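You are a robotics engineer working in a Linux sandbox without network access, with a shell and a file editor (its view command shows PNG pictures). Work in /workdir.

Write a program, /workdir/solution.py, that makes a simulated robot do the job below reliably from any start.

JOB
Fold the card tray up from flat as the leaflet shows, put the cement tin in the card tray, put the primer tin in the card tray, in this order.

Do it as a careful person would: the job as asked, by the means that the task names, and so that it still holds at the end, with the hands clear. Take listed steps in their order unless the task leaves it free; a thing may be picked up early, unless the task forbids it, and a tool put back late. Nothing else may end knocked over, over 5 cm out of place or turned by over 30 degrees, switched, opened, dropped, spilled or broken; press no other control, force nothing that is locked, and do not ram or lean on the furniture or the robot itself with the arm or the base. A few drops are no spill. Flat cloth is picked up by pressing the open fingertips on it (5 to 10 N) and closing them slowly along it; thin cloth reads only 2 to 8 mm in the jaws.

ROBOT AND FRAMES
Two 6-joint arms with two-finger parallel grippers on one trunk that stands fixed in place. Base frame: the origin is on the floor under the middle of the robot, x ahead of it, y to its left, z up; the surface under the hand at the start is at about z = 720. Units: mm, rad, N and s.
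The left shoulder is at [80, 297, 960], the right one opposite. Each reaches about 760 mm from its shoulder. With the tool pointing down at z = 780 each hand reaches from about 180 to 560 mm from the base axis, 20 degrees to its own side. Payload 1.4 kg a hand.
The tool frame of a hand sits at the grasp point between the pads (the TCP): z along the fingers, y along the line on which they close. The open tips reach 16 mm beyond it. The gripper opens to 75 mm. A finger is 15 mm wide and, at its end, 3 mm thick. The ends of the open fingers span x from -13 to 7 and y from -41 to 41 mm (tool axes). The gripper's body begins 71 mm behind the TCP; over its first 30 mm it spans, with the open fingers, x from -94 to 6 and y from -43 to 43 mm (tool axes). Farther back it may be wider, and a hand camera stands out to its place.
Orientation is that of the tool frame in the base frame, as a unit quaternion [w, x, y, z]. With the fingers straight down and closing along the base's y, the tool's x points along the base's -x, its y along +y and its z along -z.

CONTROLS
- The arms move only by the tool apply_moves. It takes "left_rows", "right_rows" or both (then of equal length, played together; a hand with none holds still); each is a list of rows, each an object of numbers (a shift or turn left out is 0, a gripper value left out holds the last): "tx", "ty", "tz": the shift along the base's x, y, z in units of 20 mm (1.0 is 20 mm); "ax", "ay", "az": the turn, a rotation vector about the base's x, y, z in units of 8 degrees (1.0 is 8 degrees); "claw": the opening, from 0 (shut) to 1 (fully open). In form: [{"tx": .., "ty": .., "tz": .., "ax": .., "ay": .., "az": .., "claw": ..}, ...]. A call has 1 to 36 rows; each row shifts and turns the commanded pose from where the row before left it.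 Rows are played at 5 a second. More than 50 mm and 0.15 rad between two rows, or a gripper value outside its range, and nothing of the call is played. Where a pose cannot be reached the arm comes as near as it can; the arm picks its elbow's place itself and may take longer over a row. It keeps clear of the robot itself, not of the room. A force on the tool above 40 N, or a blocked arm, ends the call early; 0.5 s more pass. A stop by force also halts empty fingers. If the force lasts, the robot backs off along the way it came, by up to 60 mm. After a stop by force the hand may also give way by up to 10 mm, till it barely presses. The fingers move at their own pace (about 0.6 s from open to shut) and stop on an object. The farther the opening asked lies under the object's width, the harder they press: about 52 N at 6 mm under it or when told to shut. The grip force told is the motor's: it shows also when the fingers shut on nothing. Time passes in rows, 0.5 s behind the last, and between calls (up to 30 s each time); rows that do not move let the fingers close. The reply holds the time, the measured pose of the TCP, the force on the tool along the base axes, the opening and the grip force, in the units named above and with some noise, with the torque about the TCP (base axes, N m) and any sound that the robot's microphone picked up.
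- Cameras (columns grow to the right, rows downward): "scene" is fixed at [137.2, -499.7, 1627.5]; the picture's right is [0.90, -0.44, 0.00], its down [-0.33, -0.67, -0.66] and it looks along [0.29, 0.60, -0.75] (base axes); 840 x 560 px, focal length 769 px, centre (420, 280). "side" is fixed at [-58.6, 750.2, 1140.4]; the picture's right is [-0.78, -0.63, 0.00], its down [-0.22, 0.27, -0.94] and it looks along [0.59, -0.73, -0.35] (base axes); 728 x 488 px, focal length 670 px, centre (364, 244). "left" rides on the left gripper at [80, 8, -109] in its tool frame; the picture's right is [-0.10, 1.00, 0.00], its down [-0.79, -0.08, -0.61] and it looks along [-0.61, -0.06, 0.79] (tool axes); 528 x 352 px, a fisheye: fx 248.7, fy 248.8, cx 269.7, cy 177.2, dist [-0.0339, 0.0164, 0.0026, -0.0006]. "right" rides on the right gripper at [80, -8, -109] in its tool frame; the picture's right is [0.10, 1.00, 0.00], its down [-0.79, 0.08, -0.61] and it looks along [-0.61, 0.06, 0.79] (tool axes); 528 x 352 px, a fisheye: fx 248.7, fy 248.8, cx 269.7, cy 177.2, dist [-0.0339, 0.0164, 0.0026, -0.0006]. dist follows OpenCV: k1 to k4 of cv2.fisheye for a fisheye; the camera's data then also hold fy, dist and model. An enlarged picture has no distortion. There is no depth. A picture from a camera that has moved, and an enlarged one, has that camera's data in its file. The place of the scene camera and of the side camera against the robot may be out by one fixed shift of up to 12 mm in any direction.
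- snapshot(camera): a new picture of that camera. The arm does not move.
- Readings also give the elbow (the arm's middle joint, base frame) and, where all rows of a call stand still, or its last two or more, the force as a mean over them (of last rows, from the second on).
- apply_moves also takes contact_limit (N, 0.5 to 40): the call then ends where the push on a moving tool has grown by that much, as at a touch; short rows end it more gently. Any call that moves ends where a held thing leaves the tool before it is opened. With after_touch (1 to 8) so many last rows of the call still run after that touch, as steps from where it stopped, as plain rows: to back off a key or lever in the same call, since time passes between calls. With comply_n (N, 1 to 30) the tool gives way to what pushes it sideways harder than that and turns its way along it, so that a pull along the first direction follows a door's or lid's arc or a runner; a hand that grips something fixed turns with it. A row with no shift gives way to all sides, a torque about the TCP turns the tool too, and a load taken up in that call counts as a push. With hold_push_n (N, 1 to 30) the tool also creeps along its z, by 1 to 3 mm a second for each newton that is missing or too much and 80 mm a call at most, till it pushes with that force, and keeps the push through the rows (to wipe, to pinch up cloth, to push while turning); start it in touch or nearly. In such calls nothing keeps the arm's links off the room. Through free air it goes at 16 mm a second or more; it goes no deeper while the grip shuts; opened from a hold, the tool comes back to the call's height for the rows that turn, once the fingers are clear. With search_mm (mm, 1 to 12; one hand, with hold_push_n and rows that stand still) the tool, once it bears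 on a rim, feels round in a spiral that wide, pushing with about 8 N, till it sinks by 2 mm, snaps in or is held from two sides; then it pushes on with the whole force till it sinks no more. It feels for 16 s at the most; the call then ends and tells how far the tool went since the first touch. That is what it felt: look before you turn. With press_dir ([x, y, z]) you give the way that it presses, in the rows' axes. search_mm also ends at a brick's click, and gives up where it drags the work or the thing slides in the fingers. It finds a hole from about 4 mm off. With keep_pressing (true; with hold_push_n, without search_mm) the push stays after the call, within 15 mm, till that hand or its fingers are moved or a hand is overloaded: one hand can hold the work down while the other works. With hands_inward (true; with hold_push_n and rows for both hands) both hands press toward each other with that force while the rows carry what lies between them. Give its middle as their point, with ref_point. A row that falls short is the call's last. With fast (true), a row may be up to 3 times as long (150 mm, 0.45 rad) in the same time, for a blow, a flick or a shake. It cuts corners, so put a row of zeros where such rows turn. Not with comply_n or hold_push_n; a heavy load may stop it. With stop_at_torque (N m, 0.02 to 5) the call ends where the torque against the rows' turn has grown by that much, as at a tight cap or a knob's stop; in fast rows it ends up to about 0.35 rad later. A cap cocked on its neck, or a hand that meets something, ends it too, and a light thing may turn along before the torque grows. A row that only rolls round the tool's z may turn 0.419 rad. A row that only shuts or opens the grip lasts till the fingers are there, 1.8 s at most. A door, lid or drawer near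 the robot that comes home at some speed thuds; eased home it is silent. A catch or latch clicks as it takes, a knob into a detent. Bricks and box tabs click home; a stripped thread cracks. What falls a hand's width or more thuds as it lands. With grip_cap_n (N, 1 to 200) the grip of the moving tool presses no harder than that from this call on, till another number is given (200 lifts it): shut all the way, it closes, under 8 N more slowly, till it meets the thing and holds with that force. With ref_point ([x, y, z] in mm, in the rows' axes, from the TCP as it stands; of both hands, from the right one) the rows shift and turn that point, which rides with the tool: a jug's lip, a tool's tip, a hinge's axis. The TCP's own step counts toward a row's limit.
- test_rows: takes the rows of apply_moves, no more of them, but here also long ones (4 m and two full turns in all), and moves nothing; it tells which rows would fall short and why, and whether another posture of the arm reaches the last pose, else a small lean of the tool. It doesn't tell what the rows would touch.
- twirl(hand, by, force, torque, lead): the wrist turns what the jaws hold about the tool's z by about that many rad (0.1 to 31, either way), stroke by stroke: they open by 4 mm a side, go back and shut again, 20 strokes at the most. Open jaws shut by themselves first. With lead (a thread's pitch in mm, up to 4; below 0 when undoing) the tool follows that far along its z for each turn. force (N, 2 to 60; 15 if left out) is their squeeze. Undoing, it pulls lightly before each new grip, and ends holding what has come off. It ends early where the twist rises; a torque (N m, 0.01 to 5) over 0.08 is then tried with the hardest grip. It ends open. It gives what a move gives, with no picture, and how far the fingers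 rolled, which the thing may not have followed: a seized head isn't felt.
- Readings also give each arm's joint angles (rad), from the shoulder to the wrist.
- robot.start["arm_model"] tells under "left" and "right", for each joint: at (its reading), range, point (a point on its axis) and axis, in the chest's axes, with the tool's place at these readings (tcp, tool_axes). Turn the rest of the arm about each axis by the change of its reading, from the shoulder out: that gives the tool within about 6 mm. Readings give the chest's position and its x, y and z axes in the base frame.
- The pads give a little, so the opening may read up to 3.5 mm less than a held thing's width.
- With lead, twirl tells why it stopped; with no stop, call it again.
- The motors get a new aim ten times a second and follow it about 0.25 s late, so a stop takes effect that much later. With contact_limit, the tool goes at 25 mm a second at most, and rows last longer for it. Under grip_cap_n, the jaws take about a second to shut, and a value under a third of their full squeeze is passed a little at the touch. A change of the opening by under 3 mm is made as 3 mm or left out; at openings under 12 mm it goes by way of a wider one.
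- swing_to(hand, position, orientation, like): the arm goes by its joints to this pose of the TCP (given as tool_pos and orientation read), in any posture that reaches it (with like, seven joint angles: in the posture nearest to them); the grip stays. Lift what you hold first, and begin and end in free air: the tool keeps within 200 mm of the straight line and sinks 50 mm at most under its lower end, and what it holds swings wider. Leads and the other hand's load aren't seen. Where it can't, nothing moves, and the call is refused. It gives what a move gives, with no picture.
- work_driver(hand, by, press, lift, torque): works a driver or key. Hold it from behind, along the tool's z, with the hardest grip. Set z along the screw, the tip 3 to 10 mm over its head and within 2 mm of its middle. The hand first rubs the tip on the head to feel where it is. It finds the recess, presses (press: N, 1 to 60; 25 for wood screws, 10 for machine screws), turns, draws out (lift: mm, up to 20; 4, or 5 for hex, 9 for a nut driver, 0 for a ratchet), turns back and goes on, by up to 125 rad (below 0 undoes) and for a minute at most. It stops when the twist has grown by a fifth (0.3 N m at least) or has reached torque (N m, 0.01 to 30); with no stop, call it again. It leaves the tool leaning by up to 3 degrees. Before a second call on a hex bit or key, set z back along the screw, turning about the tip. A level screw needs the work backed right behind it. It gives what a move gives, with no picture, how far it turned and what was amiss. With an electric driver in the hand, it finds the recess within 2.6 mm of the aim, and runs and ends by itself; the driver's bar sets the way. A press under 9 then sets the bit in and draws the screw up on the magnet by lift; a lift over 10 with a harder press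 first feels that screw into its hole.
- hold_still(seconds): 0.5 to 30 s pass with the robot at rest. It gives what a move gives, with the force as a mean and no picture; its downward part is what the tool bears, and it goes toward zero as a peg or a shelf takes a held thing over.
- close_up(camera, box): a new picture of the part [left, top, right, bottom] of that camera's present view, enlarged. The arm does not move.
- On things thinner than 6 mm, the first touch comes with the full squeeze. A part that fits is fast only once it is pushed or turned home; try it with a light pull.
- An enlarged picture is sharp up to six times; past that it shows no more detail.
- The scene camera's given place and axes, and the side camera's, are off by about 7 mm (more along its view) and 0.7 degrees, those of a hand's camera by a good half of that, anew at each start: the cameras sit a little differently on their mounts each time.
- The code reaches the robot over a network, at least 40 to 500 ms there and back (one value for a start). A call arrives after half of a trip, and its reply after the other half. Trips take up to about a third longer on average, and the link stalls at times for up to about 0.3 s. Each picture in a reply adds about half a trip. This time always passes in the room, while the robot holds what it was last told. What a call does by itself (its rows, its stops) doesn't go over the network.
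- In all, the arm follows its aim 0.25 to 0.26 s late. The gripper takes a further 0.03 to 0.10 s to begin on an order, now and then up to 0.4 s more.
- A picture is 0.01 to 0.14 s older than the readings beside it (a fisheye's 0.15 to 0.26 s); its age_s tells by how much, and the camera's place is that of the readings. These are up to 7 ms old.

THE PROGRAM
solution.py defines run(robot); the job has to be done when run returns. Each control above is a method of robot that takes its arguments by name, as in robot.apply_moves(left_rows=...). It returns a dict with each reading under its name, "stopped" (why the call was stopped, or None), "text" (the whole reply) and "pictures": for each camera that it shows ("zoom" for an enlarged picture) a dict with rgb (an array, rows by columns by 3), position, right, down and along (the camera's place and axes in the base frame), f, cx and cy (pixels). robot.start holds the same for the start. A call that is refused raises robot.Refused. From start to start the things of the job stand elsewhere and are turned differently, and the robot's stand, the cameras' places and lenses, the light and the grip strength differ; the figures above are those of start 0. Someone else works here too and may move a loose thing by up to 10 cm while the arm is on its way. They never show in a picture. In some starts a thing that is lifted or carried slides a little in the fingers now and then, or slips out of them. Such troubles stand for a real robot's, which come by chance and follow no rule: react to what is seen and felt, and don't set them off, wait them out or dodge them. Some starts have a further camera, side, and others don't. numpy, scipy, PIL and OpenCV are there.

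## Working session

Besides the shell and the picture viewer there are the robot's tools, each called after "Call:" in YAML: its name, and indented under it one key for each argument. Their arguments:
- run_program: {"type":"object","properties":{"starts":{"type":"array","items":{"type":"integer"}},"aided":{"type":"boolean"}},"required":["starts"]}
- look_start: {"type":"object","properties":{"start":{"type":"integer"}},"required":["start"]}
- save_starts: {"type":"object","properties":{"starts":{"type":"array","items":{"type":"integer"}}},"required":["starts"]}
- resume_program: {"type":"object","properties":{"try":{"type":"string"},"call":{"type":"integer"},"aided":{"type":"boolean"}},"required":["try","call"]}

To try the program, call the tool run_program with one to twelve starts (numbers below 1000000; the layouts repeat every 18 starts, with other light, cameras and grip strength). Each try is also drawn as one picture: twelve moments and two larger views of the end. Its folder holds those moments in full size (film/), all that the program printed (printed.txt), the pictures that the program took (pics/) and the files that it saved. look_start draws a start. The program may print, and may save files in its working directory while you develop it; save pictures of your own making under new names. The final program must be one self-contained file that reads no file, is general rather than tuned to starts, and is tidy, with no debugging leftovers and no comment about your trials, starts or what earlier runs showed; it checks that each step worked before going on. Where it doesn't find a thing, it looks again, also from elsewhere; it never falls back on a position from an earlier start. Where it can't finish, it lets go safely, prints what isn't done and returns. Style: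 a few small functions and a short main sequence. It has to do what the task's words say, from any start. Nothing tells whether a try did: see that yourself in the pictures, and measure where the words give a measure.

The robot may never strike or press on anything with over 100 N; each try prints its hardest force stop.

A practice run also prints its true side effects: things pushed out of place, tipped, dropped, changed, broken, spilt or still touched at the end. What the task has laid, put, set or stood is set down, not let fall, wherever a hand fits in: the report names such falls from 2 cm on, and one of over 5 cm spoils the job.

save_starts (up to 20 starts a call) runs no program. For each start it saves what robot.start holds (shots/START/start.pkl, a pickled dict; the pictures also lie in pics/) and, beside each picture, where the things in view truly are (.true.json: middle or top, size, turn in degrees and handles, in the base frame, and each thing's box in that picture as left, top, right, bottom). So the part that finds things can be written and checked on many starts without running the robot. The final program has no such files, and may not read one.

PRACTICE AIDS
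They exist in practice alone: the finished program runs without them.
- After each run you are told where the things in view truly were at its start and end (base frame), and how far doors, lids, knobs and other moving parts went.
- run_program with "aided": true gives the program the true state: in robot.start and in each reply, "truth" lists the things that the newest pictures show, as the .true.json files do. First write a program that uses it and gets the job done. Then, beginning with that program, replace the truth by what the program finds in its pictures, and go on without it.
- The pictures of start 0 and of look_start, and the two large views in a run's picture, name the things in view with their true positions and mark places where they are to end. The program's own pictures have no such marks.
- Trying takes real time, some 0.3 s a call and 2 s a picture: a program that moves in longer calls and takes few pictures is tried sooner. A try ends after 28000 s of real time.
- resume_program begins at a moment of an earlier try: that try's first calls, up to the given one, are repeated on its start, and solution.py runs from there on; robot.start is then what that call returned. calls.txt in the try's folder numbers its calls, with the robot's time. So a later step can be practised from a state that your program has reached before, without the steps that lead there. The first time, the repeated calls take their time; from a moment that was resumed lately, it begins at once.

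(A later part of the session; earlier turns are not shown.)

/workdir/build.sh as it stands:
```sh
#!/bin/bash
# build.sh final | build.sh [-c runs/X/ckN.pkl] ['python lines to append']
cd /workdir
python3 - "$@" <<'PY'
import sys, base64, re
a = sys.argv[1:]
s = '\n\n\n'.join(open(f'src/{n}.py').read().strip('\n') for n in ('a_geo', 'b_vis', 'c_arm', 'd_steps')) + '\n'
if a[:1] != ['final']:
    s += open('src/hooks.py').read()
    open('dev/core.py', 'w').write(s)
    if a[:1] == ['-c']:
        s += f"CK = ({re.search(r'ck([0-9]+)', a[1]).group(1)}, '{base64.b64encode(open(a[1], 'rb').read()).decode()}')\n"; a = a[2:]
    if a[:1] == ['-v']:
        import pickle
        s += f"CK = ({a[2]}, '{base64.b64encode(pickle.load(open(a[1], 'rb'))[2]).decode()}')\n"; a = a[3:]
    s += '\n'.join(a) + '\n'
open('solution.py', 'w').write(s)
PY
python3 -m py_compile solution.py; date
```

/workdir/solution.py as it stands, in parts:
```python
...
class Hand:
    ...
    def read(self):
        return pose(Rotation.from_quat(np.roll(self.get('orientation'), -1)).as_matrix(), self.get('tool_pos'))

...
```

```bash
cd /workdir && sed -n 1,330p src/d_steps.py
```

```text
# ---------------------------------------------------------------- finding and moving the card

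DOWN = axes(-Z, -X)
LAYER, END_WALL, TIN = 2.1, 8.8, 51.0  # what the jaws read on the card, on a finished end wall and on a tin


def find_card(w):
    """Find the flat blank, looking from one place after another, and then the counter's front edge."""
    for x, y in ((290, 260), (330, 130), (330, 400), (400, 260)):
        w.left.travel(pose(DOWN, (x, y, 900)), 75)
        views = {name: w.view(name) for name in [*w.fixed, 'left']}
        w.reset(PLACE, search_card(views.values(), w.x[PLACE], {}, range(0, 180, 3))[1], (20, 20, 8))
        for name, view in views.items():
            w.fit(name, view, WIDE)
        if agreement(views['left'], w.poses()) > 0.5:
            return feel_edge(w)
    raise Trouble('the card is not to be seen')


def feel_edge(w):
    """Bring the shut fingertips up to the counter's front from the robot's side, till it stops them."""
    def at(x, h):
        return pose(axes(-Z, -Y), (x, 560, TABLE + h))
    hand, x = w.left, BODY + 20
    hand.travel(at(300, 150), 0, rest=0)
    hand.move(at(x, 60))
    hand.settle(at(x, -12))
    while x - hand.tip()[0, 3] < 12:
        check(x < w.x[0] and hand.tip()[2, 3] < TABLE - 5, 'the edge of the counter is not to be felt')
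        x += 15
        hand.move(at(x, -12), step=8, rest=1)
    w.edge = hand.tip()[0, 3] + 8
    hand.move(at(w.edge - 35, -12), at(w.edge - 35, 60), at(300, 150))


def likely_folds(w):
    """The hinge angles that the card may have once the hands have let go of it."""
    for shape in FLAP_SHAPES if 10 < w.angle(FLAP[0]) < 80 else [()]:
        angles = {**w.angles(), **dict(zip(FLAP, shape))}
        yield angles if max(angles['outer', 1], angles['outer', -1]) > 80 else {**angles, **w.rest}


def find_again(w):
    """Look for the card from above, and measure its folds anew."""
    w.left.travel(pose(DOWN, (np.clip(w.x[0] - 120, 290, 400), np.clip(w.x[1], 100, 520), 900)), 75)
    views, turns = [w.view(name) for name in [*w.fixed, 'left']], w.x[2] + np.arange(-45, 46, 3)
    unfinished = [end for end in (-1, 1) if not closed(w, end)]
    _, place, angles = max(((*search_card(views, w.x[PLACE], angles, turns), angles) for angles in likely_folds(w)),
                           key=lambda found: found[0])
    w.reset(PLACE, place, (12, 12, 5))
    w.reset(LIFT, 0, 0.01)
    for hinge, angle in angles.items():
        w.expect(hinge, angle, 5 if angle > 10 else 1)
    w.look('left', WIDE)
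    for end in unfinished:
        hinges = [*FLAP[:end > 0], *WALLS, *([] if closed(w, end) else [('ear', end, 1), ('ear', end, -1)])]
        if any(w.angle(hinge) > 35 for hinge in hinges):
            w.loosen(4, 2)
            inspect(w, end, [hinge for hinge in hinges if w.angle(hinge) > 35])


def closed(w, end):
    return w.angle(('outer', end)) > 80


def inspect(w, end, measure=(), u=130, h=100):
    """Look at one end of the tray from over its middle line, or from as near there as the arm gets."""
    tips = [pose(p=-nearer * X) @ w.frame() @ pose(rot(Z, swing) @ axes(-Z, -end * X), (end * u, 0, h))
            for swing in (0, 20, -20, 45, -45, 90, -90) for nearer in (0, 40, 80)]
    w.left.travel(next(filter(w.left.reaches, tips), tips[0]), 75)
    w.look('left', WIDE, measure)


def drag(w, shift, turn):
    """Slide the card with the open fingertips pressed on it. It follows 3/4 of their way and 1/3 of their twist."""
    def usable(tip):
        return tip[0, 3] > w.edge + 5 and hand.reaches(tip, pose(p=(12, 0, 70)) @ tip)

    def path(spot):
        return list(takewhile(usable, (pose(p=1.35 * share * shift) @ w.frame()
                                       @ pose(rot(Z, twist * (share - 0.5)) @ axes(-Z, Y), (*spot, CARD))
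                                       for share in np.linspace(0, 1, 9))))
    hand, press = w.left, -10 * Z
    twist = np.clip(3 * turn - 0.06 * np.linalg.norm(shift), -60, 60)
    spot = max([(0, 15 if w.angle(BACK) > 30 else 0), (0, 30), (0, 60), (80, 60), (-80, 60)], key=lambda s: len(path(s)))
    check(len(path(spot)) > 1, 'the card is out of reach')
    hand.travel(up(path(spot)[0], 60), 75)
    w.look('left')
    tips = path(spot)
    check(len(tips) > 1, 'the card is out of reach')
    hand.settle(up(tips[0], 5))
    hand.move(tips[0], push=press / 5, step=4)
    hand.move(tips[0], push=press, step=8)
    hand.move(*tips[1:], step=10, angle=4, rest=2, push=press + 5 * unit(shift))
    tip = hand.tip()
    w.x[:2] += (tip - tips[0])[:2, 3] / 1.35
    hand.move(tip, push=press, step=10)
    hand.move(up(tip, 5), up(tip, 70))
    find_again(w)


def drag_to_edge(w):
    """Slide the card till the left part of its front wall overhangs the counter, clear of the robot's body."""
    def miss(turn):
        goal = w.edge - 9.5, 550 + 2.8 * max(0, turn - 90), TABLE
        return goal - apply(on_table(*w.x[:2], turn), (70, 51.5, 0))
    for _ in range(7):
        turn, off = w.x[2], miss(w.x[2])
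        if abs(off[0]) < 10 and -30 < off[1] < 15 and 74 < turn < 118:
            return
        gain = np.linalg.norm(off) / 20
        drag(w, miss(turn + np.clip(90 - turn, -gain, gain)), 90 - turn)
    raise Trouble('the card does not slide to the edge')


def wall_at(frame, angle):
    """The pose of the front wall at this angle, with the floor at frame."""
    return up(frame, CARD / 2) @ about(51.5 * Y, X, angle)


def on_wall(u, height, lean=0, side=1, camera=-1):
    """The fingertips' pose astride a long wall, in that panel's frame, with the camera toward this end."""
    return pose(axes(-side * Y, camera * X) @ rot(Y, lean), (u, side * (51.5 + height), 0))


def pinch_flat_wall(w):
    """Take the flat front wall by its faces, over the counter's edge. Gives the grip."""
    def jaws(below=0.0, behind=0.0):
        R = (wall_at(w.frame(), slope) @ on_wall(70, 0, 10))[:3, :3]
        return pose(R, apply(w.frame(), (70, 50.5, 10.5))) @ pose(p=(0, below, -behind))
    hand, slope = w.left, 38
    drag_to_edge(w)
    hand.travel(wall_at(w.frame(), 90) @ on_wall(70, 100, 10), 75, rest=0)
    hand.move(wall_at(w.frame(), 60) @ on_wall(70, 90, 10), jaws(12, 60), rest=2)
    w.look('left')
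    hand.move(jaws(12, 5), step=15)
    hand.settle(jaws(4))
    hand.move(jaws(), step=5)
    hand.pinch(LAYER)
    w.x[:2] = apply(w.frame(), -13 * Y)[:2]
    w.expect(FRONT, slope - 2, 4)
    w.loosen(6, 2)
    w.reset(LIFT, (1, 1, 0), (3, 2, 0.5))
    w.fit('left', w.view('left'), WIDE)
    u, v, _ = apply(np.linalg.inv(w.poses()[FRONT]), hand.tip()[:3, 3])
    w.reset(LIFT, 0, 0.01)
    return on_wall(u, v - 51.5, 10)


def take(w, panel, grip, changed=()):
    """Bring the left hand's fingers down over a standing panel, and shut them on it. Gives the grip."""
    def target(distance):
        return back(w.poses(changed=changed)[panel] @ grip, distance)
    w.left.travel(target(60), 40)
    w.look('left')
    w.left.move(target(10), step=15)
    w.left.settle(target(0))
    w.left.pinch(LAYER)
    return grip


def route(w, stations):
    """The way from where the card is through stations (x, y, turn, the front wall's angle), in small turns."""
    way = [np.r_[w.x[PLACE], w.angle(FRONT)]]
    for station in np.array(stations, float):
        way += list(np.linspace(way[-1], station, 2 + int(np.abs(station - way[-1])[2:].max() / 7.5))[1:])
    return way[1:]


def grips_along(way, grip):
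    return [wall_at(on_table(x, y, turn), angle) @ grip for x, y, turn, angle in way]


def carry(w, grip, stations, press):
    """Lead the held front wall through stations, pressing the card on the counter."""
    try:
        w.left.move(*grips_along(route(w, stations), grip), step=15, angle=7.9, rest=1, push=-press * Z)
    finally:
        wall = w.left.tip() @ np.linalg.inv(grip)
        w.expect(FRONT, np.degrees(np.arctan2(wall[2, 1], wall[2, 2])))
        w.place_at(wall @ np.linalg.inv(wall_at(np.eye(4), w.angle(FRONT))))
        w.rest[FRONT] = max(w.rest[FRONT], min(75, 0.64 * w.angle(FRONT) - 14))


def set_free(w, angle):
    """Let go of the front wall, which springs back to about this angle."""
    w.expect(FRONT, angle, 6)
    w.loosen(6, 3)
    w.left.let_go()


def work_x(w, nearest=395):
    return max(nearest, w.edge + 70)


def bring(w, y, turn, end, nearest=395, slack=25):
    """Slide the tray by its front wall to a place along the counter, taking a new grip where the wrist runs out."""
    def reach(grip):
        return len(w.left.follow([back(w.poses()[FRONT] @ grip, 60), *grips_along(way, grip)])) - 1
    x = work_x(w, nearest)
    for _ in range(3):
        if np.linalg.norm(w.x[:2] - (x, y)) < slack and abs(w.x[2] - turn) < 0.28 * slack:
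            return
        angle = w.angle(FRONT)
        way = route(w, [(x, y, turn, min(90, angle + 3))])
        grip = max(on_wall(0, 17), on_wall(0, 17, camera=1), key=reach)
        count = reach(grip) - (reach(grip) < len(way))
        check(count > 0, 'the tray is out of reach')
        carry(w, take(w, FRONT, grip), way[:count], 1)
        set_free(w, angle)
        inspect(w, end)


# ---------------------------------------------------------------- folding

def raise_wall(w):
    """Take the front wall and bend it past upright. Gives the grip."""
    if w.angle(FRONT) > 30:
        return take(w, FRONT, on_wall(60, 15, 10))
    grip = pinch_flat_wall(w)
    carry(w, grip, [(w.edge + 70, 480, 90, 45)], 1)
    carry(w, grip, [(min(w.edge + 70, 400), np.interp(w.edge, (305, 340), (480, 420)), 90, 111)], 5)
    return grip


def fold_first_wall(w):
    """Crease the front wall as far as it bends, since it springs back by half, and turn it to the back."""
    if w.angle(BACK) < 70:
        grip, edge = raise_wall(w), w.edge
        via = [s for s in ((edge + 20, 440, 45, 85), (edge + 10, 380, 0, 85)) if s[2] < w.x[2]]
        carry(w, grip, [(*w.x[PLACE], 85), *via, (min(edge + 63, 390), 400, -45, 90)], 2)
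        carry(w, grip, [(*w.x[:2], -45, 154)], 10)
        carry(w, grip, [(*w.x[:2], -45, 84)], 1)
        carry(w, grip, [(edge + 42, 480, -90, 84)], 0)
        set_free(w, 76)
        w.flip()
        inspect(w, -1, u=60)


def fold_second_wall(w):
    grip = raise_wall(w)
    place = (w.edge + 70, 300, 90) if w.edge < 315 else (w.edge + 57, 270, 102)
    carry(w, grip, [(*w.x[PLACE], 85), (*place, 85)], 2)
    carry(w, grip, [(*w.x[:2], place[2], 128)], 8)
    carry(w, grip, [(*w.x[:2], place[2], 85), (work_x(w), 380, 82, 72)], 1)
    set_free(w, 66)
    inspect(w, -1)
    check(w.angle(FRONT) > 55, 'the long wall does not stay up')


def fold_ear(w, end, side):
    """Pinch an ear and roll it inward, far past square, with its wall held upright."""
    ear, wall = ('ear', end, side), ('wall', side)
    grip = pose(axes(-side * Y, -side * end * X) @ rot(Y, 0 if side > 0 else -20),
                (end * (136 if side > 0 else 141), side * 68.5, 0))
    bring(w, *((380, 83) if end < 0 else (265, 99)), end)
    rest, start = w.angle(wall), w.angle(ear)
    lean = rest if side > 0 else 86

    def joints(angle, upright, press):
        tip = w.poses(changed={wall: lean + (88 - lean) * np.clip(upright, 0, 1), ear: angle})[ear] @ grip
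        return w.left.solve([tip], -press * Z)[0]
    take(w, ear, grip, {wall: lean})
    there = [joints(a, (a - start) / 40, np.interp(a, (0, 90), (3, 12))) for a in np.linspace(start, 158, 16)[1:]]
    w.expect(ear, 80, 10)
    w.left.play(w.left.rows(there, 25, 7.9), rest=3)
    w.left.play(w.left.rows([joints(a, (a - 88) / 22, 2) for a in np.linspace(148, 88, 7)], 25, 7.9), rest=1)
    w.left.let_go(30)
    w.expect(wall, rest, 4)
    w.loosen(6, 4)
    inspect(w, end, [ear])
    check(w.angle(ear) > 70, 'the ear does not stay folded')


def fold_ears(w):
    for end in (-1, 1):
        for side in (-1, 1):
            if w.angle(('ear', end, side)) < 70:
                fold_ear(w, end, side)


def clamp(w, h, width, force, press=0):
    """Take the tray's right end with the right hand, the jaws along the tray. Gives the grip in the tray's frame."""
    def at(height):
        return w.frame() @ pose(rot(X, -42) @ axes(-Z, Y), (-105.5, -10, height))
    w.right.travel(at(110), 45)
    w.look('right', (45, *WIDE))
    for height in (60, 25):
        w.right.move(at(height), step=15, rest=2)
        w.look('right')
    w.right.settle(at(h + 4))
    w.right.move(at(h), push=-press * Z, step=4)
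    w.right.pinch(width, force)
    return np.linalg.inv(w.frame()) @ w.right.tip()


def tip_tray(w, hold, tilt, press):
    """With the right hand, raise the tray's left end or press it down."""
    w.right.move(w.frame() @ about(-108.3 * X, -Y, tilt) @ hold, step=8, angle=4, rest=1, push=-press * Z)


def at_flap(w, u, h, tilt=50, opening=0):
    """The left hand with its jaws along the tray, leaning outward, and the tip of its leading finger at (u, h)."""
    return w.frame() @ pose(rot(Y, tilt) @ axes(-Z, Y), (u, 10, h)) @ pose(p=(0, opening / 2, 0))


def sweep(w, stations, lag=(0, 0, 0)):
    """Lead the finger through stations (u, h, tilt, opening, push along u, push along h), making up for its lag."""
    for u, h, tilt, opening, along, upward in stations:
        goal = at_flap(w, u, h, tilt, opening)
        w.left.move(pose(p=lag) @ goal, opening=opening, step=8, angle=5, rest=1, push=w.frame()[:3, :3] @ (along, 0, upward))
        lag = lag + 0.7 * (goal - w.left.tip())[:3, 3]
    return lag


def raise_flap(w, hold):
    """Get a finger under the left flap and crease it over the ears."""
    if w.angle(FLAP[0]) < 35:
        w.left.travel(at_flap(w, 238, 60, 40), 0, rest=0)
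        tip_tray(w, hold, 11, 2)
        w.left.move(at_flap(w, 222, 12), step=12)
        w.left.settle(at_flap(w, 183, 10))
        w.left.move(at_flap(w, 178, 24), step=8)
        tip_tray(w, hold, 0, 3)
        tip_tray(w, hold, -3, 8)
        w.expect_all(FLAP, (48, 27, 3), 8)
        sweep(w, [(168, 45, 50, 10, -1, 1), (150, 64, 50, 25, -1.5, 0.7), (122, 76, 50, 38, -2, 0),
                  (90, 72, 50, 38, -3.5, -1), (77, 58, 33, 38, -3.5, -2.5)])
        w.left.move(*[at_flap(w, *spot, 38) for spot in ((100, 74, 50), (135, 76, 50), (175, 80, 45), (180, 120, 35))], step=12)
        tip_tray(w, hold, 0, 2)
```

```bash
cd /workdir && sed -n 331,640p src/d_steps.py; cat src/hooks.py
```

```text
        w.loosen(3, 2)
    inspect(w, 1, [FLAP[0], *WALLS], h=115)
    check(w.angle(FLAP[0]) > 35, 'the flap does not stay up')


def beside_flap(side):
    """A grip on a long wall in which the left hand keeps off both the raised flap and the right hand."""
    return on_wall(65, 18, -18, side, camera=1)


def straighten(w, side):
    """Set a long wall upright. Its right ear slides along in the eased clamp, which then keeps it there."""
    def at(angle):
        return w.poses(changed={wall: angle})[wall] @ grip

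    def reached():
        """The hand's angle, less what the wall pries the jaws open and what the tray gives."""
        return 87 + turn_of(at(90)[:3, :3].T @ hand.tip()[:3, :3]) @ axis - 1.85 * (hand.get('opening') - LAYER)
    hand, wall = w.left, ('wall', side)
    grip = take(w, wall, beside_flap(side))
    axis = grip[:3, :3].T @ (side * X)
    w.right.jaws(0, 25)
    hand.move(at(w.angle(wall)), push=-6 * Z, step=8)
    for angle in (92, 94, 96, 98, 100, 102):
        hand.move(at(angle), push=-10 * Z, angle=3, step=8, rest=2)
        if reached() > 87.3:
            break
    w.right.jaws(0, 60)
    hand.move(at(89), rest=1)
    hand.let_go()
    w.expect(wall, 89)
    w.loosen(2, 1)
    inspect(w, 1, WALLS, h=115)


def roll_flap(w, hold):
    """Crease the flap's top over the ears, and bend its inner wall down into the tray."""
    tip_tray(w, hold, -3, 8)
    w.left.travel(at_flap(w, 180, 120, 40, 25), 25)
    w.look('left')
    w.left.settle(at_flap(w, 178, 72, 47, 25))
    w.expect_all(FLAP, (50, 55, 33), 10)
    lag = sweep(w, [(150, 64, 50, 25, -1.5, 0.7), (122, 76, 50, 38, -2, 0), (98, 68, 50, 38, -3.5, -1),
                    (89, 56, 40, 31, -3.5, -5)])
    height = w.left.tip()[2, 3]
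    lag = sweep(w, [(87, 44, 25, 27, -3, -8)], lag)
    if height - w.left.tip()[2, 3] < 6.5 and w.snags < 3:
        w.snags += 1
        raise Trouble('the flap has caught on a long wall')
    sweep(w, [(74, 38, 18, 40, -3, -4), (73, 21, 6, 38, -2, -3), (80, 15, 0, 31, 0, -4), (86, 11, 0, 25, 0, -4)], lag)


def latch_flap(w):
    """Squeeze the rolled flap and stroke its inner wall down, till the tab has found the slot and clicks."""
    def astride(gap, h, press=0):
        hand.move(at_flap(w, 110.5 - gap, h, 0, gap), step=5, rest=1, push=-press * Z)
    hand, clicks = w.left, w.clicks
    astride(18, 10)
    for gap, force in [(11.5, 200), *[(9.2, 5), (9.2, 200), (9.0, 7), (9.6, 200)] * 6]:
        with suppress(Trouble):
            hand.jaws(gap, force)
            astride(10, 10, 11)
            hand.jaws(6)
        astride(10, 10)
        if w.clicks > clicks:
            break
        hand.jaws(17)
        astride(17, 28, -3)
    hand.let_go()
    check(w.clicks > clicks, 'the tab did not click')
    w.expect_all(FLAP, (90, 88, 92), 1)
    w.expect_all([*WALLS, ('ear', 1, 1), ('ear', 1, -1)], [89] * 4, 1.5)


def finish_end(w):
    """Press the end wall's top level, let go of the tray, and see that the end stays closed."""
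    def on_top(h):
        return w.frame() @ pose(DOWN, (103, 0, h))
    w.left.travel(on_top(75), 30, rest=0)
    w.left.settle(on_top(57))
    w.left.move(on_top(51), push=-14 * Z, step=6, rest=2)
    w.left.move(on_top(55), on_top(100))
    w.right.let_go(30, 40)
    w.right.travel(pose(DOWN, (330, -150, 960)), rest=0)
    w.loosen(4, 2)
    inspect(w, 1, FLAP[:1])
    check(closed(w, 1), 'the end wall sprang open')


def clamp_ears(w):
    """Clamp both right ears with the right hand, while the left holds the front wall up. Gives the right's grip."""
    bring(w, 265, 99, 1)
    grip = take(w, FRONT, beside_flap(1))
    carry(w, grip, [(max(405, w.edge + 76), 270, 110, 79)], 1)
    carry(w, grip, [(*w.x[PLACE], 88.5)], 11)
    w.loosen(4, 3)
    hold = clamp(w, 7, LAYER, 60, 3)
    w.left.let_go()
    return hold


def close_first_end(w):
    """The clamp on the right ears keeps the long walls upright while the left end is closed."""
    if not closed(w, 1):
        fold_ears(w)
        hold = clamp_ears(w)
        raise_flap(w, hold)
        for side in (-1, 1, -1, 1):
            if w.angle(('wall', side)) < 85.5:
                straighten(w, side)
        check(min(w.angle(FRONT), w.angle(BACK)) > 82, 'the long walls do not stay upright')
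        roll_flap(w, hold)
        latch_flap(w)
    finish_end(w)


def turn_round(w):
    bring(w, 270, -70, -1)
    w.flip()


def close_second_end(w):
    """The right hand holds the finished end while the other one is closed."""
    if not closed(w, 1):
        bring(w, 270, 110, 1, slack=16)
        hold = clamp(w, 14, END_WALL, 35)
        raise_flap(w, hold)
        roll_flap(w, hold)
        latch_flap(w)
    finish_end(w)


# ---------------------------------------------------------------- the tins

LOOKOUTS = [(-130, 0), (-220, 25), (-20, -20), (-80, 45)]  # the right hand's y and azimuth
HAND_PARTS = [((80, -8, -125), 24), ((40, -8, -115), 15), *[((0, side * y, z), 8) for side in (1, -1)
                                                           for y, z in ((38, -5), (42, -35), (52, -70))]]


def at_tin(foot, azimuth, tilt):
    """The fingertips' pose round the upper part of a tin, reaching for it from this azimuth."""
    return pose(rot(Z, azimuth), foot) @ pose(rot(Y, -tilt) @ DOWN, (10, 0, 30))


def clears(tip, feet):
    """Whether the open hand and its camera keep off the tins that stand at these places."""
    gaps = [np.hypot(max(0, np.hypot(x, y) - 26), max(0, z - 70)) - radius
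            for point, radius in HAND_PARTS for x, y, z in apply(tip, point) - np.reshape(feet, (-1, 3))]
    return min(gaps, default=99) > 10


def choose_azimuth(w, foot, tilt, others, spare=0):
    """The azimuth nearest to the arm's own direction from which the right hand can work at foot, or None."""
    radial = np.degrees(np.arctan2(foot[1] + 300, foot[0] - 60))
    for swing in sorted(range(-60, 61, 10), key=abs):
        tip = at_tin(foot, radial + swing, tilt)
        farther = pose(p=spare * rot(Z, radial) @ X) @ tip
        if clears(tip, others) and w.right.reaches(back(tip, 100), up(tip, -10), up(farther, 90)):
            return radial + swing
    return None


def spot_tin(w, view, tin, area):
    """Note where the view shows a tin standing in area. Tells whether it does."""
    foot, score = find_tin(view, tin, area)
    if score > 0.3:
        w.tins[tin] = foot
    return score > 0.3


def find_tins(w, tins):
    """Look for these tins from one place after another, each time beginning with the next."""
    for _ in LOOKOUTS:
        y, azimuth = LOOKOUTS[w.searches % len(LOOKOUTS)]
        w.searches += 1
        w.right.travel(pose(rot(Z, azimuth) @ rot(Y, -20) @ DOWN, (370, y, 900)), 75)
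        view = w.view('right')
        tins = [tin for tin in tins if not spot_tin(w, view, tin, (w.edge, 740, -440, 300))]
        if not tins:
            return
    raise Trouble(f'the {tins[0]} tin is not to be seen')


def pick_tin(w, tin, spot, others):
    """Take a tin with the steepest hand that reaches both it and its spot in the tray. Gives that tilt."""
    hand = w.right
    for tilt in range(25, 51, 5):
        azimuth = choose_azimuth(w, w.tins[tin], tilt, others, 8)
        if azimuth is not None and choose_azimuth(w, spot, tilt, others, 12) is not None:
            break
    else:
        raise Trouble(f'the {tin} tin is out of reach')
    for move, distance in ((hand.travel, 100), (hand.move, 55)):
        move(back(at_tin(w.tins[tin], azimuth, tilt), distance), opening=75, rest=2)
        check(spot_tin(w, w.view('right'), tin, around(w.tins[tin], 25)), f'the {tin} tin is not where it was')
    grip = at_tin(w.tins[tin], azimuth, tilt)
    hand.settle(back(grip, 30))
    hand.move(grip, step=10, rest=1)
    hand.pinch(TIN, 40)
    w.picked[tin] = grip
    hand.move(up(grip, 90), step=12)
    return tilt


def set_down(hand, tip):
    hand.settle(up(tip, 62))
    hand.settle(up(tip, 12))
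    hand.move(up(tip, -9), step=5, rest=2)
    hand.let_go(68, 30)
    hand.move(up(back(tip, 100), 60), rest=2)


def stands_at(w, spot):
    """Look from the right whether a tin stands at this spot in the tray."""
    w.right.travel(up(back(at_tin(spot, 45, 35), 140), 50), 68)
    return shows_tin(w.view('right'), spot)


def put_tin(w, tin, u, waiting):
    """Stand a tin in the tray, at u along its middle line."""
    def spot():
        return apply(w.frame(), (u, 0, CARD))
    bring(w, 188, 100, 1, nearest=345)
    w.left.travel(pose(DOWN, (330, 470, 920)), rest=0)
    if tin not in w.picked or not stands_at(w, spot()):
        find_tins(w, waiting)
        others = [foot for name, foot in w.tins.items() if name != tin]
        tilt = pick_tin(w, tin, spot(), others)
        azimuth = choose_azimuth(w, spot(), tilt, others)
        w.right.travel(up(at_tin(spot(), azimuth, tilt), 90))
        w.loosen(4, 2)
        w.look('right', WIDE)
        set_down(w.right, at_tin(spot(), azimuth, tilt))
        check(stands_at(w, spot()), f'the {tin} tin is not seen standing in the tray')
    w.tins[tin] = spot()


def put_cement_tin(w):
    put_tin(w, 'cement', 30, ['cement', 'primer'])


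def put_primer_tin(w):
    put_tin(w, 'primer', -52, ['primer'])


# ---------------------------------------------------------------- the job

def stand_clear(w):
    """Put a held tin back, let go of the card, and take the hands up and away."""
    with suppress(Trouble):
        if w.right.holding == TIN:
            *_, grip = w.picked.values()
            w.right.rise(TABLE + 125)
            w.right.travel(up(grip, 90))
            set_down(w.right, grip)
    for hand, y in ((w.left, 470), (w.right, -150)):
        hand.holding = 0.0
        with suppress(Trouble):
            hand.play(hand.rows_to(hand.read(), 15, 5), np.clip(hand.get('opening') + 15, 36, 75), rest=3)
        with suppress(Trouble):
            hand.rise(TABLE + 150)
        with suppress(Trouble):
            hand.travel(pose(DOWN, (330, y, 940)), rest=0)


def attempt(w, step):
    """Do a step. After a trouble, stand clear, look for the card again and try anew. Tells whether it got done."""
    for count in range(5):
        try:
            if count and step is not find_card:
                find_again(w)
            step(w)
            return True
        except (Trouble, w.robot.Refused) as trouble:
            print(f'{step.__name__}: {trouble}')
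            stand_clear(w)
    return False


STEPS = [find_card, fold_first_wall, fold_second_wall, fold_ears, close_first_end, turn_round, close_second_end,
         put_cement_tin, put_primer_tin]


def run(robot):
    w = World(robot)
    for index, step in enumerate(STEPS):
        if not attempt(w, step):
            print('Not done:', ', '.join(step.__name__.replace('_', ' ') for step in STEPS[index:]))
            return
    stand_clear(w)
    print('The tray is folded, and both tins stand in it.')


# ================================================================ DEV HOOKS (not in the final program)
import pickle, base64, time, traceback
np.set_printoptions(precision=1, suppress=True, linewidth=200)
_call, _look, _attempt, _view = World.call, World.look, attempt, World.view
def log(*a):
    with open('log.txt', 'a') as f: print(*a, file=f)
def short(n): return n[0][0] + ''.join('+' if k > 0 else '-' for k in n[1:])
def est(w): return f"{w.x[:3]} " + ' '.join(f"{short(n)}={w.angle(n):.0f}" for n in HINGES if abs(w.angle(n)) > 2)
def true(w):
    T = getattr(w, 'truth', {}); t = T.get('card tray', {})
    s = ' '.join(''.join(a[0] for a in n.split()[2:]) + '=%d' % t['now'] for n, t in sorted(T.items()) if 'now' in t and abs(t['now']) > 3)
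    return f"{np.array(t.get('centre', [0])).astype(int)} {t.get('yaw')} t{t.get('tilt')} {s}" if T else ''
def state(w):
    d = {k: v for k, v in w.__dict__.items() if k not in ('robot', 'reply', 'hands', 'left', 'right', 'last')}
    hands = {h: {k: (v.__dict__ if k == 'chain' else v) for k, v in a.__dict__.items() if k != 'world'} for h, a in w.hands.items()}
    return pickle.dumps((d, hands, {k: v for k, v in w.reply.items() if k not in ('pictures', 'text', 'truth')}))
def revive(blob, robot=None):
    d, hands, reply = pickle.loads(blob)
    w = World.__new__(World); w.__dict__.update(d); w.picked = w.picked if isinstance(w.picked, dict) else {}; w.snags = d.get('snags', 0); w.rest = d.get('rest', {FRONT: 65, BACK: 75}); w.robot = robot; w.hands = {}; w.reply = reply
    for h, a in hands.items():
        hand = w.hands[h] = Hand.__new__(Hand); hand.__dict__.update(a); hand.world = w
        hand.chain = Chain.__new__(Chain); hand.chain.__dict__.update(a['chain'])
    w.left, w.right = w.hands.values()
    return w
def call(w, control, **arguments):
    reply = _call(w, control, **arguments)
    w.n = getattr(w, 'n', 0) + 1
    if reply.get('truth'): w.truth = {**getattr(w, 'truth', {}), **{t['name']: t for t in reply['truth']}}
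    for h in w.hands:
        if h + '_rows' in arguments:
            rows = arguments[h + '_rows']; t = np.linalg.inv(w.frame()) @ w.hands[h].tip()
            log(w.n, f"{reply['time']:.0f}s", h[0], len(rows), [round(r['claw'] * 75) for r in rows if 'claw' in r] or '', '->', t[:3, 3].round(), (t[:3, 2] * 57.3).round(), 'F', np.round(reply[h + '_wrist_force']), 'o', f"{reply[h + '_opening']}g{reply[h + '_gripper_force']:.0f}", (reply['stopped'] or '')[:70])
    for l in reply['text'].split('\n'):
        if control == 'apply_moves' and not l.startswith(('stops so', 'time', 'left_', 'right_', 'chest', 'left joints', 'right joints', 'truth', 'stopped')): log('   NOTE', l[:200])
    if control == 'apply_moves' and WATCH and getattr(w, 'step', '') in WATCH:
        r = w.robot.test_rows(left_rows=[{}]); w.n += 1
        if 'click' in r['text']: w.clicks += 1; log('   NOTE heard click in test_rows')
        if r.get('truth'): w.truth = {t['name']: t for t in r['truth']}; log('      true', true(w))
    return reply
def view(w, name):
    v = w.last = _view(w, name)
    pic = dict(v.lens); pic['rgb'] = cv2.imencode('.png', pic['rgb'])[1]
    pickle.dump((name, pic, state(w)), open(f'v{w.n:03d}.pkl', 'wb'))
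    return v
def draw(v, poses, scale=2):
    im = cv2.resize(v.lens['rgb'][..., ::-1], None, fx=scale, fy=scale, interpolation=cv2.INTER_CUBIC)
    for line in outlines(poses):
        cv2.polylines(im, [np.round((np.clip(v.pixels(line), -3000, 3000) + 0.5) * scale - 0.5).astype(np.int32)], True, (255, 0, 255), 1)
    return im
def look(w, name, reaches=NEAR, measure=()):
    before = w.x.copy(); t = time.process_time()
    try:
        v = _look(w, name, reaches, measure); tag = ''
        return v
    except Trouble:
        tag = 'FAILED'; raise
    finally:
        v = w.last; v.T = w.camera(name, v, w.x); cv2.imwrite(f'v{w.n:03d}.jpg', draw(v, w.poses()))
        log(w.n, 'LOOK', name[0], tag, f'agree {agreement(v, w.poses()):.2f} cpu {time.process_time() - t:.1f}', est(w), '| true', true(w))
_find_tin = find_tin
def find_tin(view, tin, area):
    r = _find_tin(view, tin, area); log('   TIN', tin, r[0], round(float(r[1]), 2)); return r
def attempt(w, step):
    arguments = (); w.step = step.__name__; log('=====', step.__name__)
    if ONCE:
        try: step(w, *arguments); ok = True
        except Trouble as t: print(t); ok = False
    else: ok = _attempt(w, step, *arguments)
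    log('DONE', step.__name__, ok, f"call {w.n} {w.reply['time']:.0f}s", true(w))
    if VERBOSE or not ok: print(step.__name__, 'ok' if ok else 'FAILED', f"call {w.n} {w.reply['time']:.0f}s", *([true(w)] if VERBOSE else []))
    return ok
_stand_clear = stand_clear
def stand_clear(w):
    log('   stand clear', traceback.format_exc().strip().split('\n')[-1]); _stand_clear(w)
World.call, World.look, World.view = call, look, view
CK, LAST, WATCH, VERBOSE, ONCE, AGAIN = None, 99, (), False, False, False
def run(robot):
    w, first = (revive(base64.b64decode(CK[1]), robot), CK[0]) if CK else (World(robot), 0)
    w.reply = robot.start
    if AGAIN: find_again(w)
    for index, step in list(enumerate(STEPS))[first:LAST + 1]:
        if not attempt(w, step): return
        open(f'ck{index + 1}.pkl', 'wb').write(state(w))
    if LAST > 20: stand_clear(w)
```

```bash
cd /workdir && ./build.sh final && (python3 -m pyflakes solution.py 2>&1 || true) && wc -l solution.py && grep -n "open(\|pickle\|imwrite\|truth\|print(" solution.py; python3 - <<'E'
import ast,re
s=open('/workdir/solution.py').read()
t=ast.parse(s)
names=set()
for n in ast.walk(t):
    if isinstance(n,(ast.FunctionDef,ast.ClassDef)): names.add(n.name)
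for n in t.body:
    if isinstance(n,ast.Assign):
        for x in ast.walk(n):
            if isinstance(x,ast.Name) and isinstance(x.ctx,ast.Store): names.add(x.id)
for n in sorted(names):
    if len(re.findall(r'\b'+n+r'\b',s))<2: print('unused',n)
print(max(len(l) for l in s.split('\n')))
E
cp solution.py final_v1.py
```

```text
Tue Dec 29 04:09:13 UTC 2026
python3.13: No module named pyflakes
1277 solution.py
1261:            print(f'{step.__name__}: {trouble}')
1274:            print('Not done:', ', '.join(step.__name__.replace('_', ' ') for step in STEPS[index:]))
1277:    print('The tray is folded, and both tins stand in it.')
unused run
128
```

Call:
run_program:
  starts: [107,109,110,111,112,113,114,115,116,117]

```text
start 107: the program ran to its end; ended at 717 s after 381 calls; force stops 0; side effects: none; picture: runs/070_start107/film.png
truly, at the start (base frame, mm): card tray middle [421.0, 262.0, 721.0], turned -91.0 degrees; cement tin middle [475.0, -132.0, 764.0], turned 69.0 degrees; card tray inside top [425.0, 262.0, 723.0], turned -91.0 degrees; primer tin middle [382.0, -96.0, 764.0], turned 69.0 degrees; blue t-shirt middle [463.0, -406.0, 765.0], its own corners (two of the hem, then the upper outer ends) [[563.0, -450.0, 722.0], [530.0, -431.0, 721.0], [560.0, -366.0, 750.0], [560.0, -381.0, 724.0]], the middle of its top edge [405.0, -384.0, 798.0], 12% lying open; card tray front wall middle [345.0, 263.0, 721.0], turned to -0.0 degrees (shut 90.0, open 0.0); card tray left front ear middle [349.0, 390.0, 721.0], turned to 0.0 degrees (shut 90.0, open 0.0); card tray left outer wall middle [423.0, 394.0, 721.0], turned to 0.0 degrees (shut 90.0, open 0.0); card tray back wall middle [497.0, 260.0, 721.0], turned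 to -0.0 degrees (shut 90.0, open 0.0); card tray left wall top middle [424.0, 421.0, 721.0], turned to -0.0 degrees (shut 90.0, open 0.0); card tray left back ear middle [497.0, 387.0, 721.0], turned to 0.0 degrees (shut 90.0, open 0.0); card tray right front ear middle [345.0, 136.0, 721.0], turned to 0.0 degrees (shut 90.0, open 0.0); card tray right outer wall middle [419.0, 129.0, 721.0], turned to 0.0 degrees (shut 90.0, open 0.0); card tray left inner wall middle [424.0, 448.0, 721.0], turned to -0.0 degrees (shut 90.0, open 0.0); leaflet middle [630.0, 233.0, 853.0], turned -93.0 degrees; card tray right wall top middle [418.0, 102.0, 721.0], turned to -0.0 degrees (shut 90.0, open 0.0)
truly, at the end (base frame, mm): card tray middle [347.0, 193.0, 721.0], turned -79.0 degrees; cement tin middle [341.0, 215.0, 758.0], turned 108.0 degrees; card tray inside top [351.0, 193.0, 723.0], turned -79.0 degrees; primer tin middle [357.0, 139.0, 758.0], turned 92.0 degrees; card tray left wall top middle [327.0, 296.0, 769.0], turned to 92.5 degrees (shut 90.0, open 0.0); tin board middle [429.0, -115.0, 724.0], turned 69.0 degrees; card tray left outer wall middle [327.0, 299.0, 746.0], turned to 89.4 degrees (shut 90.0, open 0.0); card tray left inner wall middle [328.0, 292.0, 746.0], turned to 86.7 degrees (shut 90.0, open 0.0); card tray right wall top middle [368.0, 89.0, 769.0], turned to 91.6 degrees (shut 90.0, open 0.0); card tray right front ear middle [339.0, 84.0, 744.0], turned to 89.4 degrees (shut 90.0, open 0.0); card tray right outer wall middle [368.0, 86.0, 746.0], turned to 89.4 degrees (shut 90.0, open 0.0); card tray right inner wall middle [367.0, 93.0, 746.0], turned to 87.5 degrees (shut 90.0, open 0.0); card tray right back ear middle [397.0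, 95.0, 744.0], turned to 89.4 degrees (shut 90.0, open 0.0); card tray back wall middle [398.0, 203.0, 746.0], turned to 89.3 degrees (shut 90.0, open 0.0); card tray front wall middle [297.0, 183.0, 746.0], turned to 89.3 degrees (shut 90.0, open 0.0); blue t-shirt middle [463.0, -406.0, 765.0], its own corners (two of the hem, then the upper outer ends) [[563.0, -450.0, 722.0], [530.0, -431.0, 721.0], [560.0, -366.0, 750.0], [560.0, -381.0, 724.0]], the middle of its top edge [405.0, -384.0, 798.0], 12% lying open
truly, parts that move: card tray front wall turns from 90 (shut) to 0 (open) degrees: -0 at the start, -0 to 139.5 on the way, 89.3 at the end; card tray left front ear turns from 90 (shut) to 0 (open) degrees: 0 at the start, -7.1 to 153.7 on the way, 89.4 at the end; card tray left outer wall turns from 90 (shut) to 0 (open) degrees: 0 at the start, 0 to 90.6 on the way, 89.4 at the end; card tray back wall turns from 90 (shut) to 0 (open) degrees: -0 at the start, -0 to 126.4 on the way, 89.3 at the end; card tray left wall top turns from 90 (shut) to 0 (open) degrees: -0 at the start, -0 to 99.8 on the way, 92.5 at the end; card tray left back ear turns from 90 (shut) to 0 (open) degrees: 0 at the start, 0 to 152.7 on the way, 89.4 at the end; card tray right front ear turns from 90 (shut) to 0 (open) degrees: 0 at the start, -4.1 to 154.4 on the way, 89.4 at the end; card tray right outer wall turns from 90 (shut) to 0 (open) degrees: 0 at the start, -1.7 to 90.7 on the way, 89.4 at the end
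The tray is folded, and both tins stand in it.

start 109: the program ran to its end; ended at 803 s after 365 calls; force stops 0; side effects: none; picture: runs/070_start109/film.png
truly, at the start (base frame, mm): card tray middle [427.0, 320.0, 721.0], turned -101.0 degrees; cement tin middle [460.0, -123.0, 764.0], turned 63.0 degrees; card tray inside top [431.0, 319.0, 723.0], turned -101.0 degrees; primer tin middle [371.0, -77.0, 764.0], turned 63.0 degrees; blue t-shirt middle [513.0, -406.0, 765.0], its own corners (two of the hem, then the upper outer ends) [[613.0, -450.0, 722.0], [580.0, -431.0, 721.0], [610.0, -366.0, 750.0], [610.0, -381.0, 724.0]], the middle of its top edge [455.0, -384.0, 798.0], 12% lying open; card tray right front ear middle [330.0, 210.0, 721.0], turned to 0.0 degrees (shut 90.0, open 0.0); card tray right outer wall middle [402.0, 190.0, 721.0], turned to 0.0 degrees (shut 90.0, open 0.0); card tray front wall middle [353.0, 335.0, 721.0], turned to -0.0 degrees (shut 90.0, open 0.0); card tray right wall top middle [396.0, 163.0, 721.0], turned to -0.0 degrees (shut 90.0, open 0.0); card tray right inner wall middle [391.0, 137.0, 721.0], turned to -0.0 degrees (shut 90.0, open 0.0); card tray right back ear middle [475.0, 181.0, 721.0], turned to 0.0 degrees (shut 90.0, open 0.0); card tray back wall middle [501.0, 306.0, 721.0], turned to -0.0 degrees (shut 90.0, open 0.0); card tray left front ear middle [379.0, 459.0, 721.0], turned to 0.0 degrees (shut 90.0, open 0.0); card tray left outer wall middle [453.0, 450.0, 721.0], turned to 0.0 degrees (shut 90.0, open 0.0); tin board middle [415.0, -100.0, 724.0], turned 63.0 degrees; card tray left wall top middle [458.0, 477.0, 721.0], turned to -0.0 degrees (shut 90.0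, open 0.0)
truly, at the end (base frame, mm): card tray middle [377.0, 191.0, 721.0], turned -79.0 degrees; cement tin middle [370.0, 218.0, 758.0], turned 98.0 degrees; card tray inside top [381.0, 192.0, 723.0], turned -79.0 degrees; primer tin middle [385.0, 138.0, 758.0], turned 80.0 degrees; card tray left wall top middle [357.0, 294.0, 769.0], turned to 92.2 degrees (shut 90.0, open 0.0); tin board middle [415.0, -100.0, 724.0], turned 63.0 degrees; card tray left outer wall middle [357.0, 298.0, 746.0], turned to 89.4 degrees (shut 90.0, open 0.0); card tray left inner wall middle [358.0, 290.0, 746.0], turned to 87.0 degrees (shut 90.0, open 0.0); card tray left back ear middle [387.0, 300.0, 744.0], turned to 89.4 degrees (shut 90.0, open 0.0); card tray left front ear middle [328.0, 289.0, 744.0], turned to 89.4 degrees (shut 90.0, open 0.0); card tray right wall top middle [396.0, 87.0, 769.0], turned to 92.3 degrees (shut 90.0, open 0.0); card tray right front ear middle [367.0, 82.0, 744.0], turned to 89.4 degrees (shut 90.0, open 0.0); card tray right outer wall middle [396.0, 84.0, 746.0], turned to 89.4 degrees (shut 90.0, open 0.0); card tray right inner wall middle [395.0, 91.0, 746.0], turned to 86.9 degrees (shut 90.0, open 0.0); card tray right back ear middle [425.0, 93.0, 744.0], turned to 89.4 degrees (shut 90.0, open 0.0); card tray back wall middle [428.0, 200.0, 746.0], turned to 89.4 degrees (shut 90.0, open 0.0)
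truly, parts that move: card tray right front ear turns from 90 (shut) to 0 (open) degrees: 0 at the start, -4.3 to 154.3 on the way, 89.4 at the end; card tray right outer wall turns from 90 (shut) to 0 (open) degrees: 0 at the start, -1.6 to 90.6 on the way, 89.4 at the end; card tray front wall turns from 90 (shut) to 0 (open) degrees: -0 at the start, -0 to 139.5 on the way, 89.3 at the end; card tray right wall top turns from 90 (shut) to 0 (open) degrees: -0 at the start, -0 to 99.6 on the way, 92.3 at the end; card tray right inner wall turns from 90 (shut) to 0 (open) degrees: -0 at the start, -0 to 98.7 on the way, 86.9 at the end; card tray right back ear turns from 90 (shut) to 0 (open) degrees: 0 at the start, 0 to 153.6 on the way, 89.4 at the end; card tray back wall turns from 90 (shut) to 0 (open) degrees: -0 at the start, -0 to 126.3 on the way, 89.4 at the end; card tray left front ear turns from 90 (shut) to 0 (open) degrees: 0 at the start, -8 to 152.8 on the way, 89.4 at the end
The tray is folded, and both tins stand in it.

start 110: the program ran to its end; ended at 792 s after 439 calls; force stops 0; side effects: none; picture: runs/070_start110/film.png
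truly, at the start (base frame, mm): card tray middle [470.0, 183.0, 721.0], turned -90.0 degrees; cement tin middle [418.0, -167.0, 764.0], turned -148.0 degrees; card tray inside top [474.0, 183.0, 723.0], turned -90.0 degrees; primer tin middle [472.0, -251.0, 764.0], turned -148.0 degrees; card tray left inner wall middle [470.0, 369.0, 721.0], turned to -0.0 degrees (shut 90.0, open 0.0); card tray left front ear middle [396.0, 310.0, 721.0], turned to 0.0 degrees (shut 90.0, open 0.0); card tray left wall top middle [470.0, 343.0, 721.0], turned to -0.0 degrees (shut 90.0, open 0.0); blue t-shirt middle [513.0, -506.0, 765.0], its own corners (two of the hem, then the upper outer ends) [[613.0, -550.0, 722.0], [580.0, -531.0, 721.0], [610.0, -466.0, 750.0], [610.0, -481.0, 724.0]], the middle of its top edge [455.0, -484.0, 798.0], 12% lying open; card tray left outer wall middle [470.0, 315.0, 721.0], turned to 0.0 degrees (shut 90.0, open 0.0); card tray left back ear middle [544.0, 310.0, 721.0], turned to 0.0 degrees (shut 90.0, open 0.0); tin board middle [445.0, -209.0, 724.0], turned -148.0 degrees; low wooden stool middle [663.0, 750.0, 790.0], turned -93.0 degrees; card tray front wall middle [395.0, 183.0, 721.0], turned to -0.0 degrees (shut 90.0, open 0.0)
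truly, at the end (base frame, mm): card tray middle [381.0, 191.0, 721.0], turned -80.0 degrees; cement tin middle [379.0, 220.0, 758.0], turned -109.0 degrees; card tray inside top [385.0, 192.0, 723.0], turned -80.0 degrees; primer tin middle [394.0, 134.0, 758.0], turned -102.0 degrees; card tray left wall top middle [363.0, 294.0, 769.0], turned to 91.7 degrees (shut 90.0, open 0.0); card tray left outer wall middle [362.0, 298.0, 746.0], turned to 89.4 degrees (shut 90.0, open 0.0); card tray left inner wall middle [363.0, 291.0, 746.0], turned to 87.4 degrees (shut 90.0, open 0.0); tin board middle [445.0, -209.0, 724.0], turned -148.0 degrees; card tray left back ear middle [392.0, 300.0, 744.0], turned to 89.4 degrees (shut 90.0, open 0.0); card tray right wall top middle [399.0, 87.0, 769.0], turned to 90.7 degrees (shut 90.0, open 0.0); card tray right outer wall middle [400.0, 84.0, 746.0], turned to 89.4 degrees (shut 90.0, open 0.0); card tray right inner wall middle [399.0, 91.0, 746.0], turned to 88.5 degrees (shut 90.0, open 0.0); card tray right back ear middle [429.0, 92.0, 744.0], turned to 89.4 degrees (shut 90.0, open 0.0); card tray front wall middle [330.0, 182.0, 746.0], turned to 89.6 degrees (shut 90.0, open 0.0); card tray back wall middle [432.0, 200.0, 746.0], turned to 89.4 degrees (shut 90.0, open 0.0); blue t-shirt middle [513.0, -506.0, 765.0], its own corners (two of the hem, then the upper outer ends) [[613.0, -550.0, 722.0], [580.0, -531.0, 721.0], [610.0, -466.0, 750.0], [610.0, -481.0, 724.0]], the middle of its top edge [455.0, -484.0, 798.0], 12% lying open
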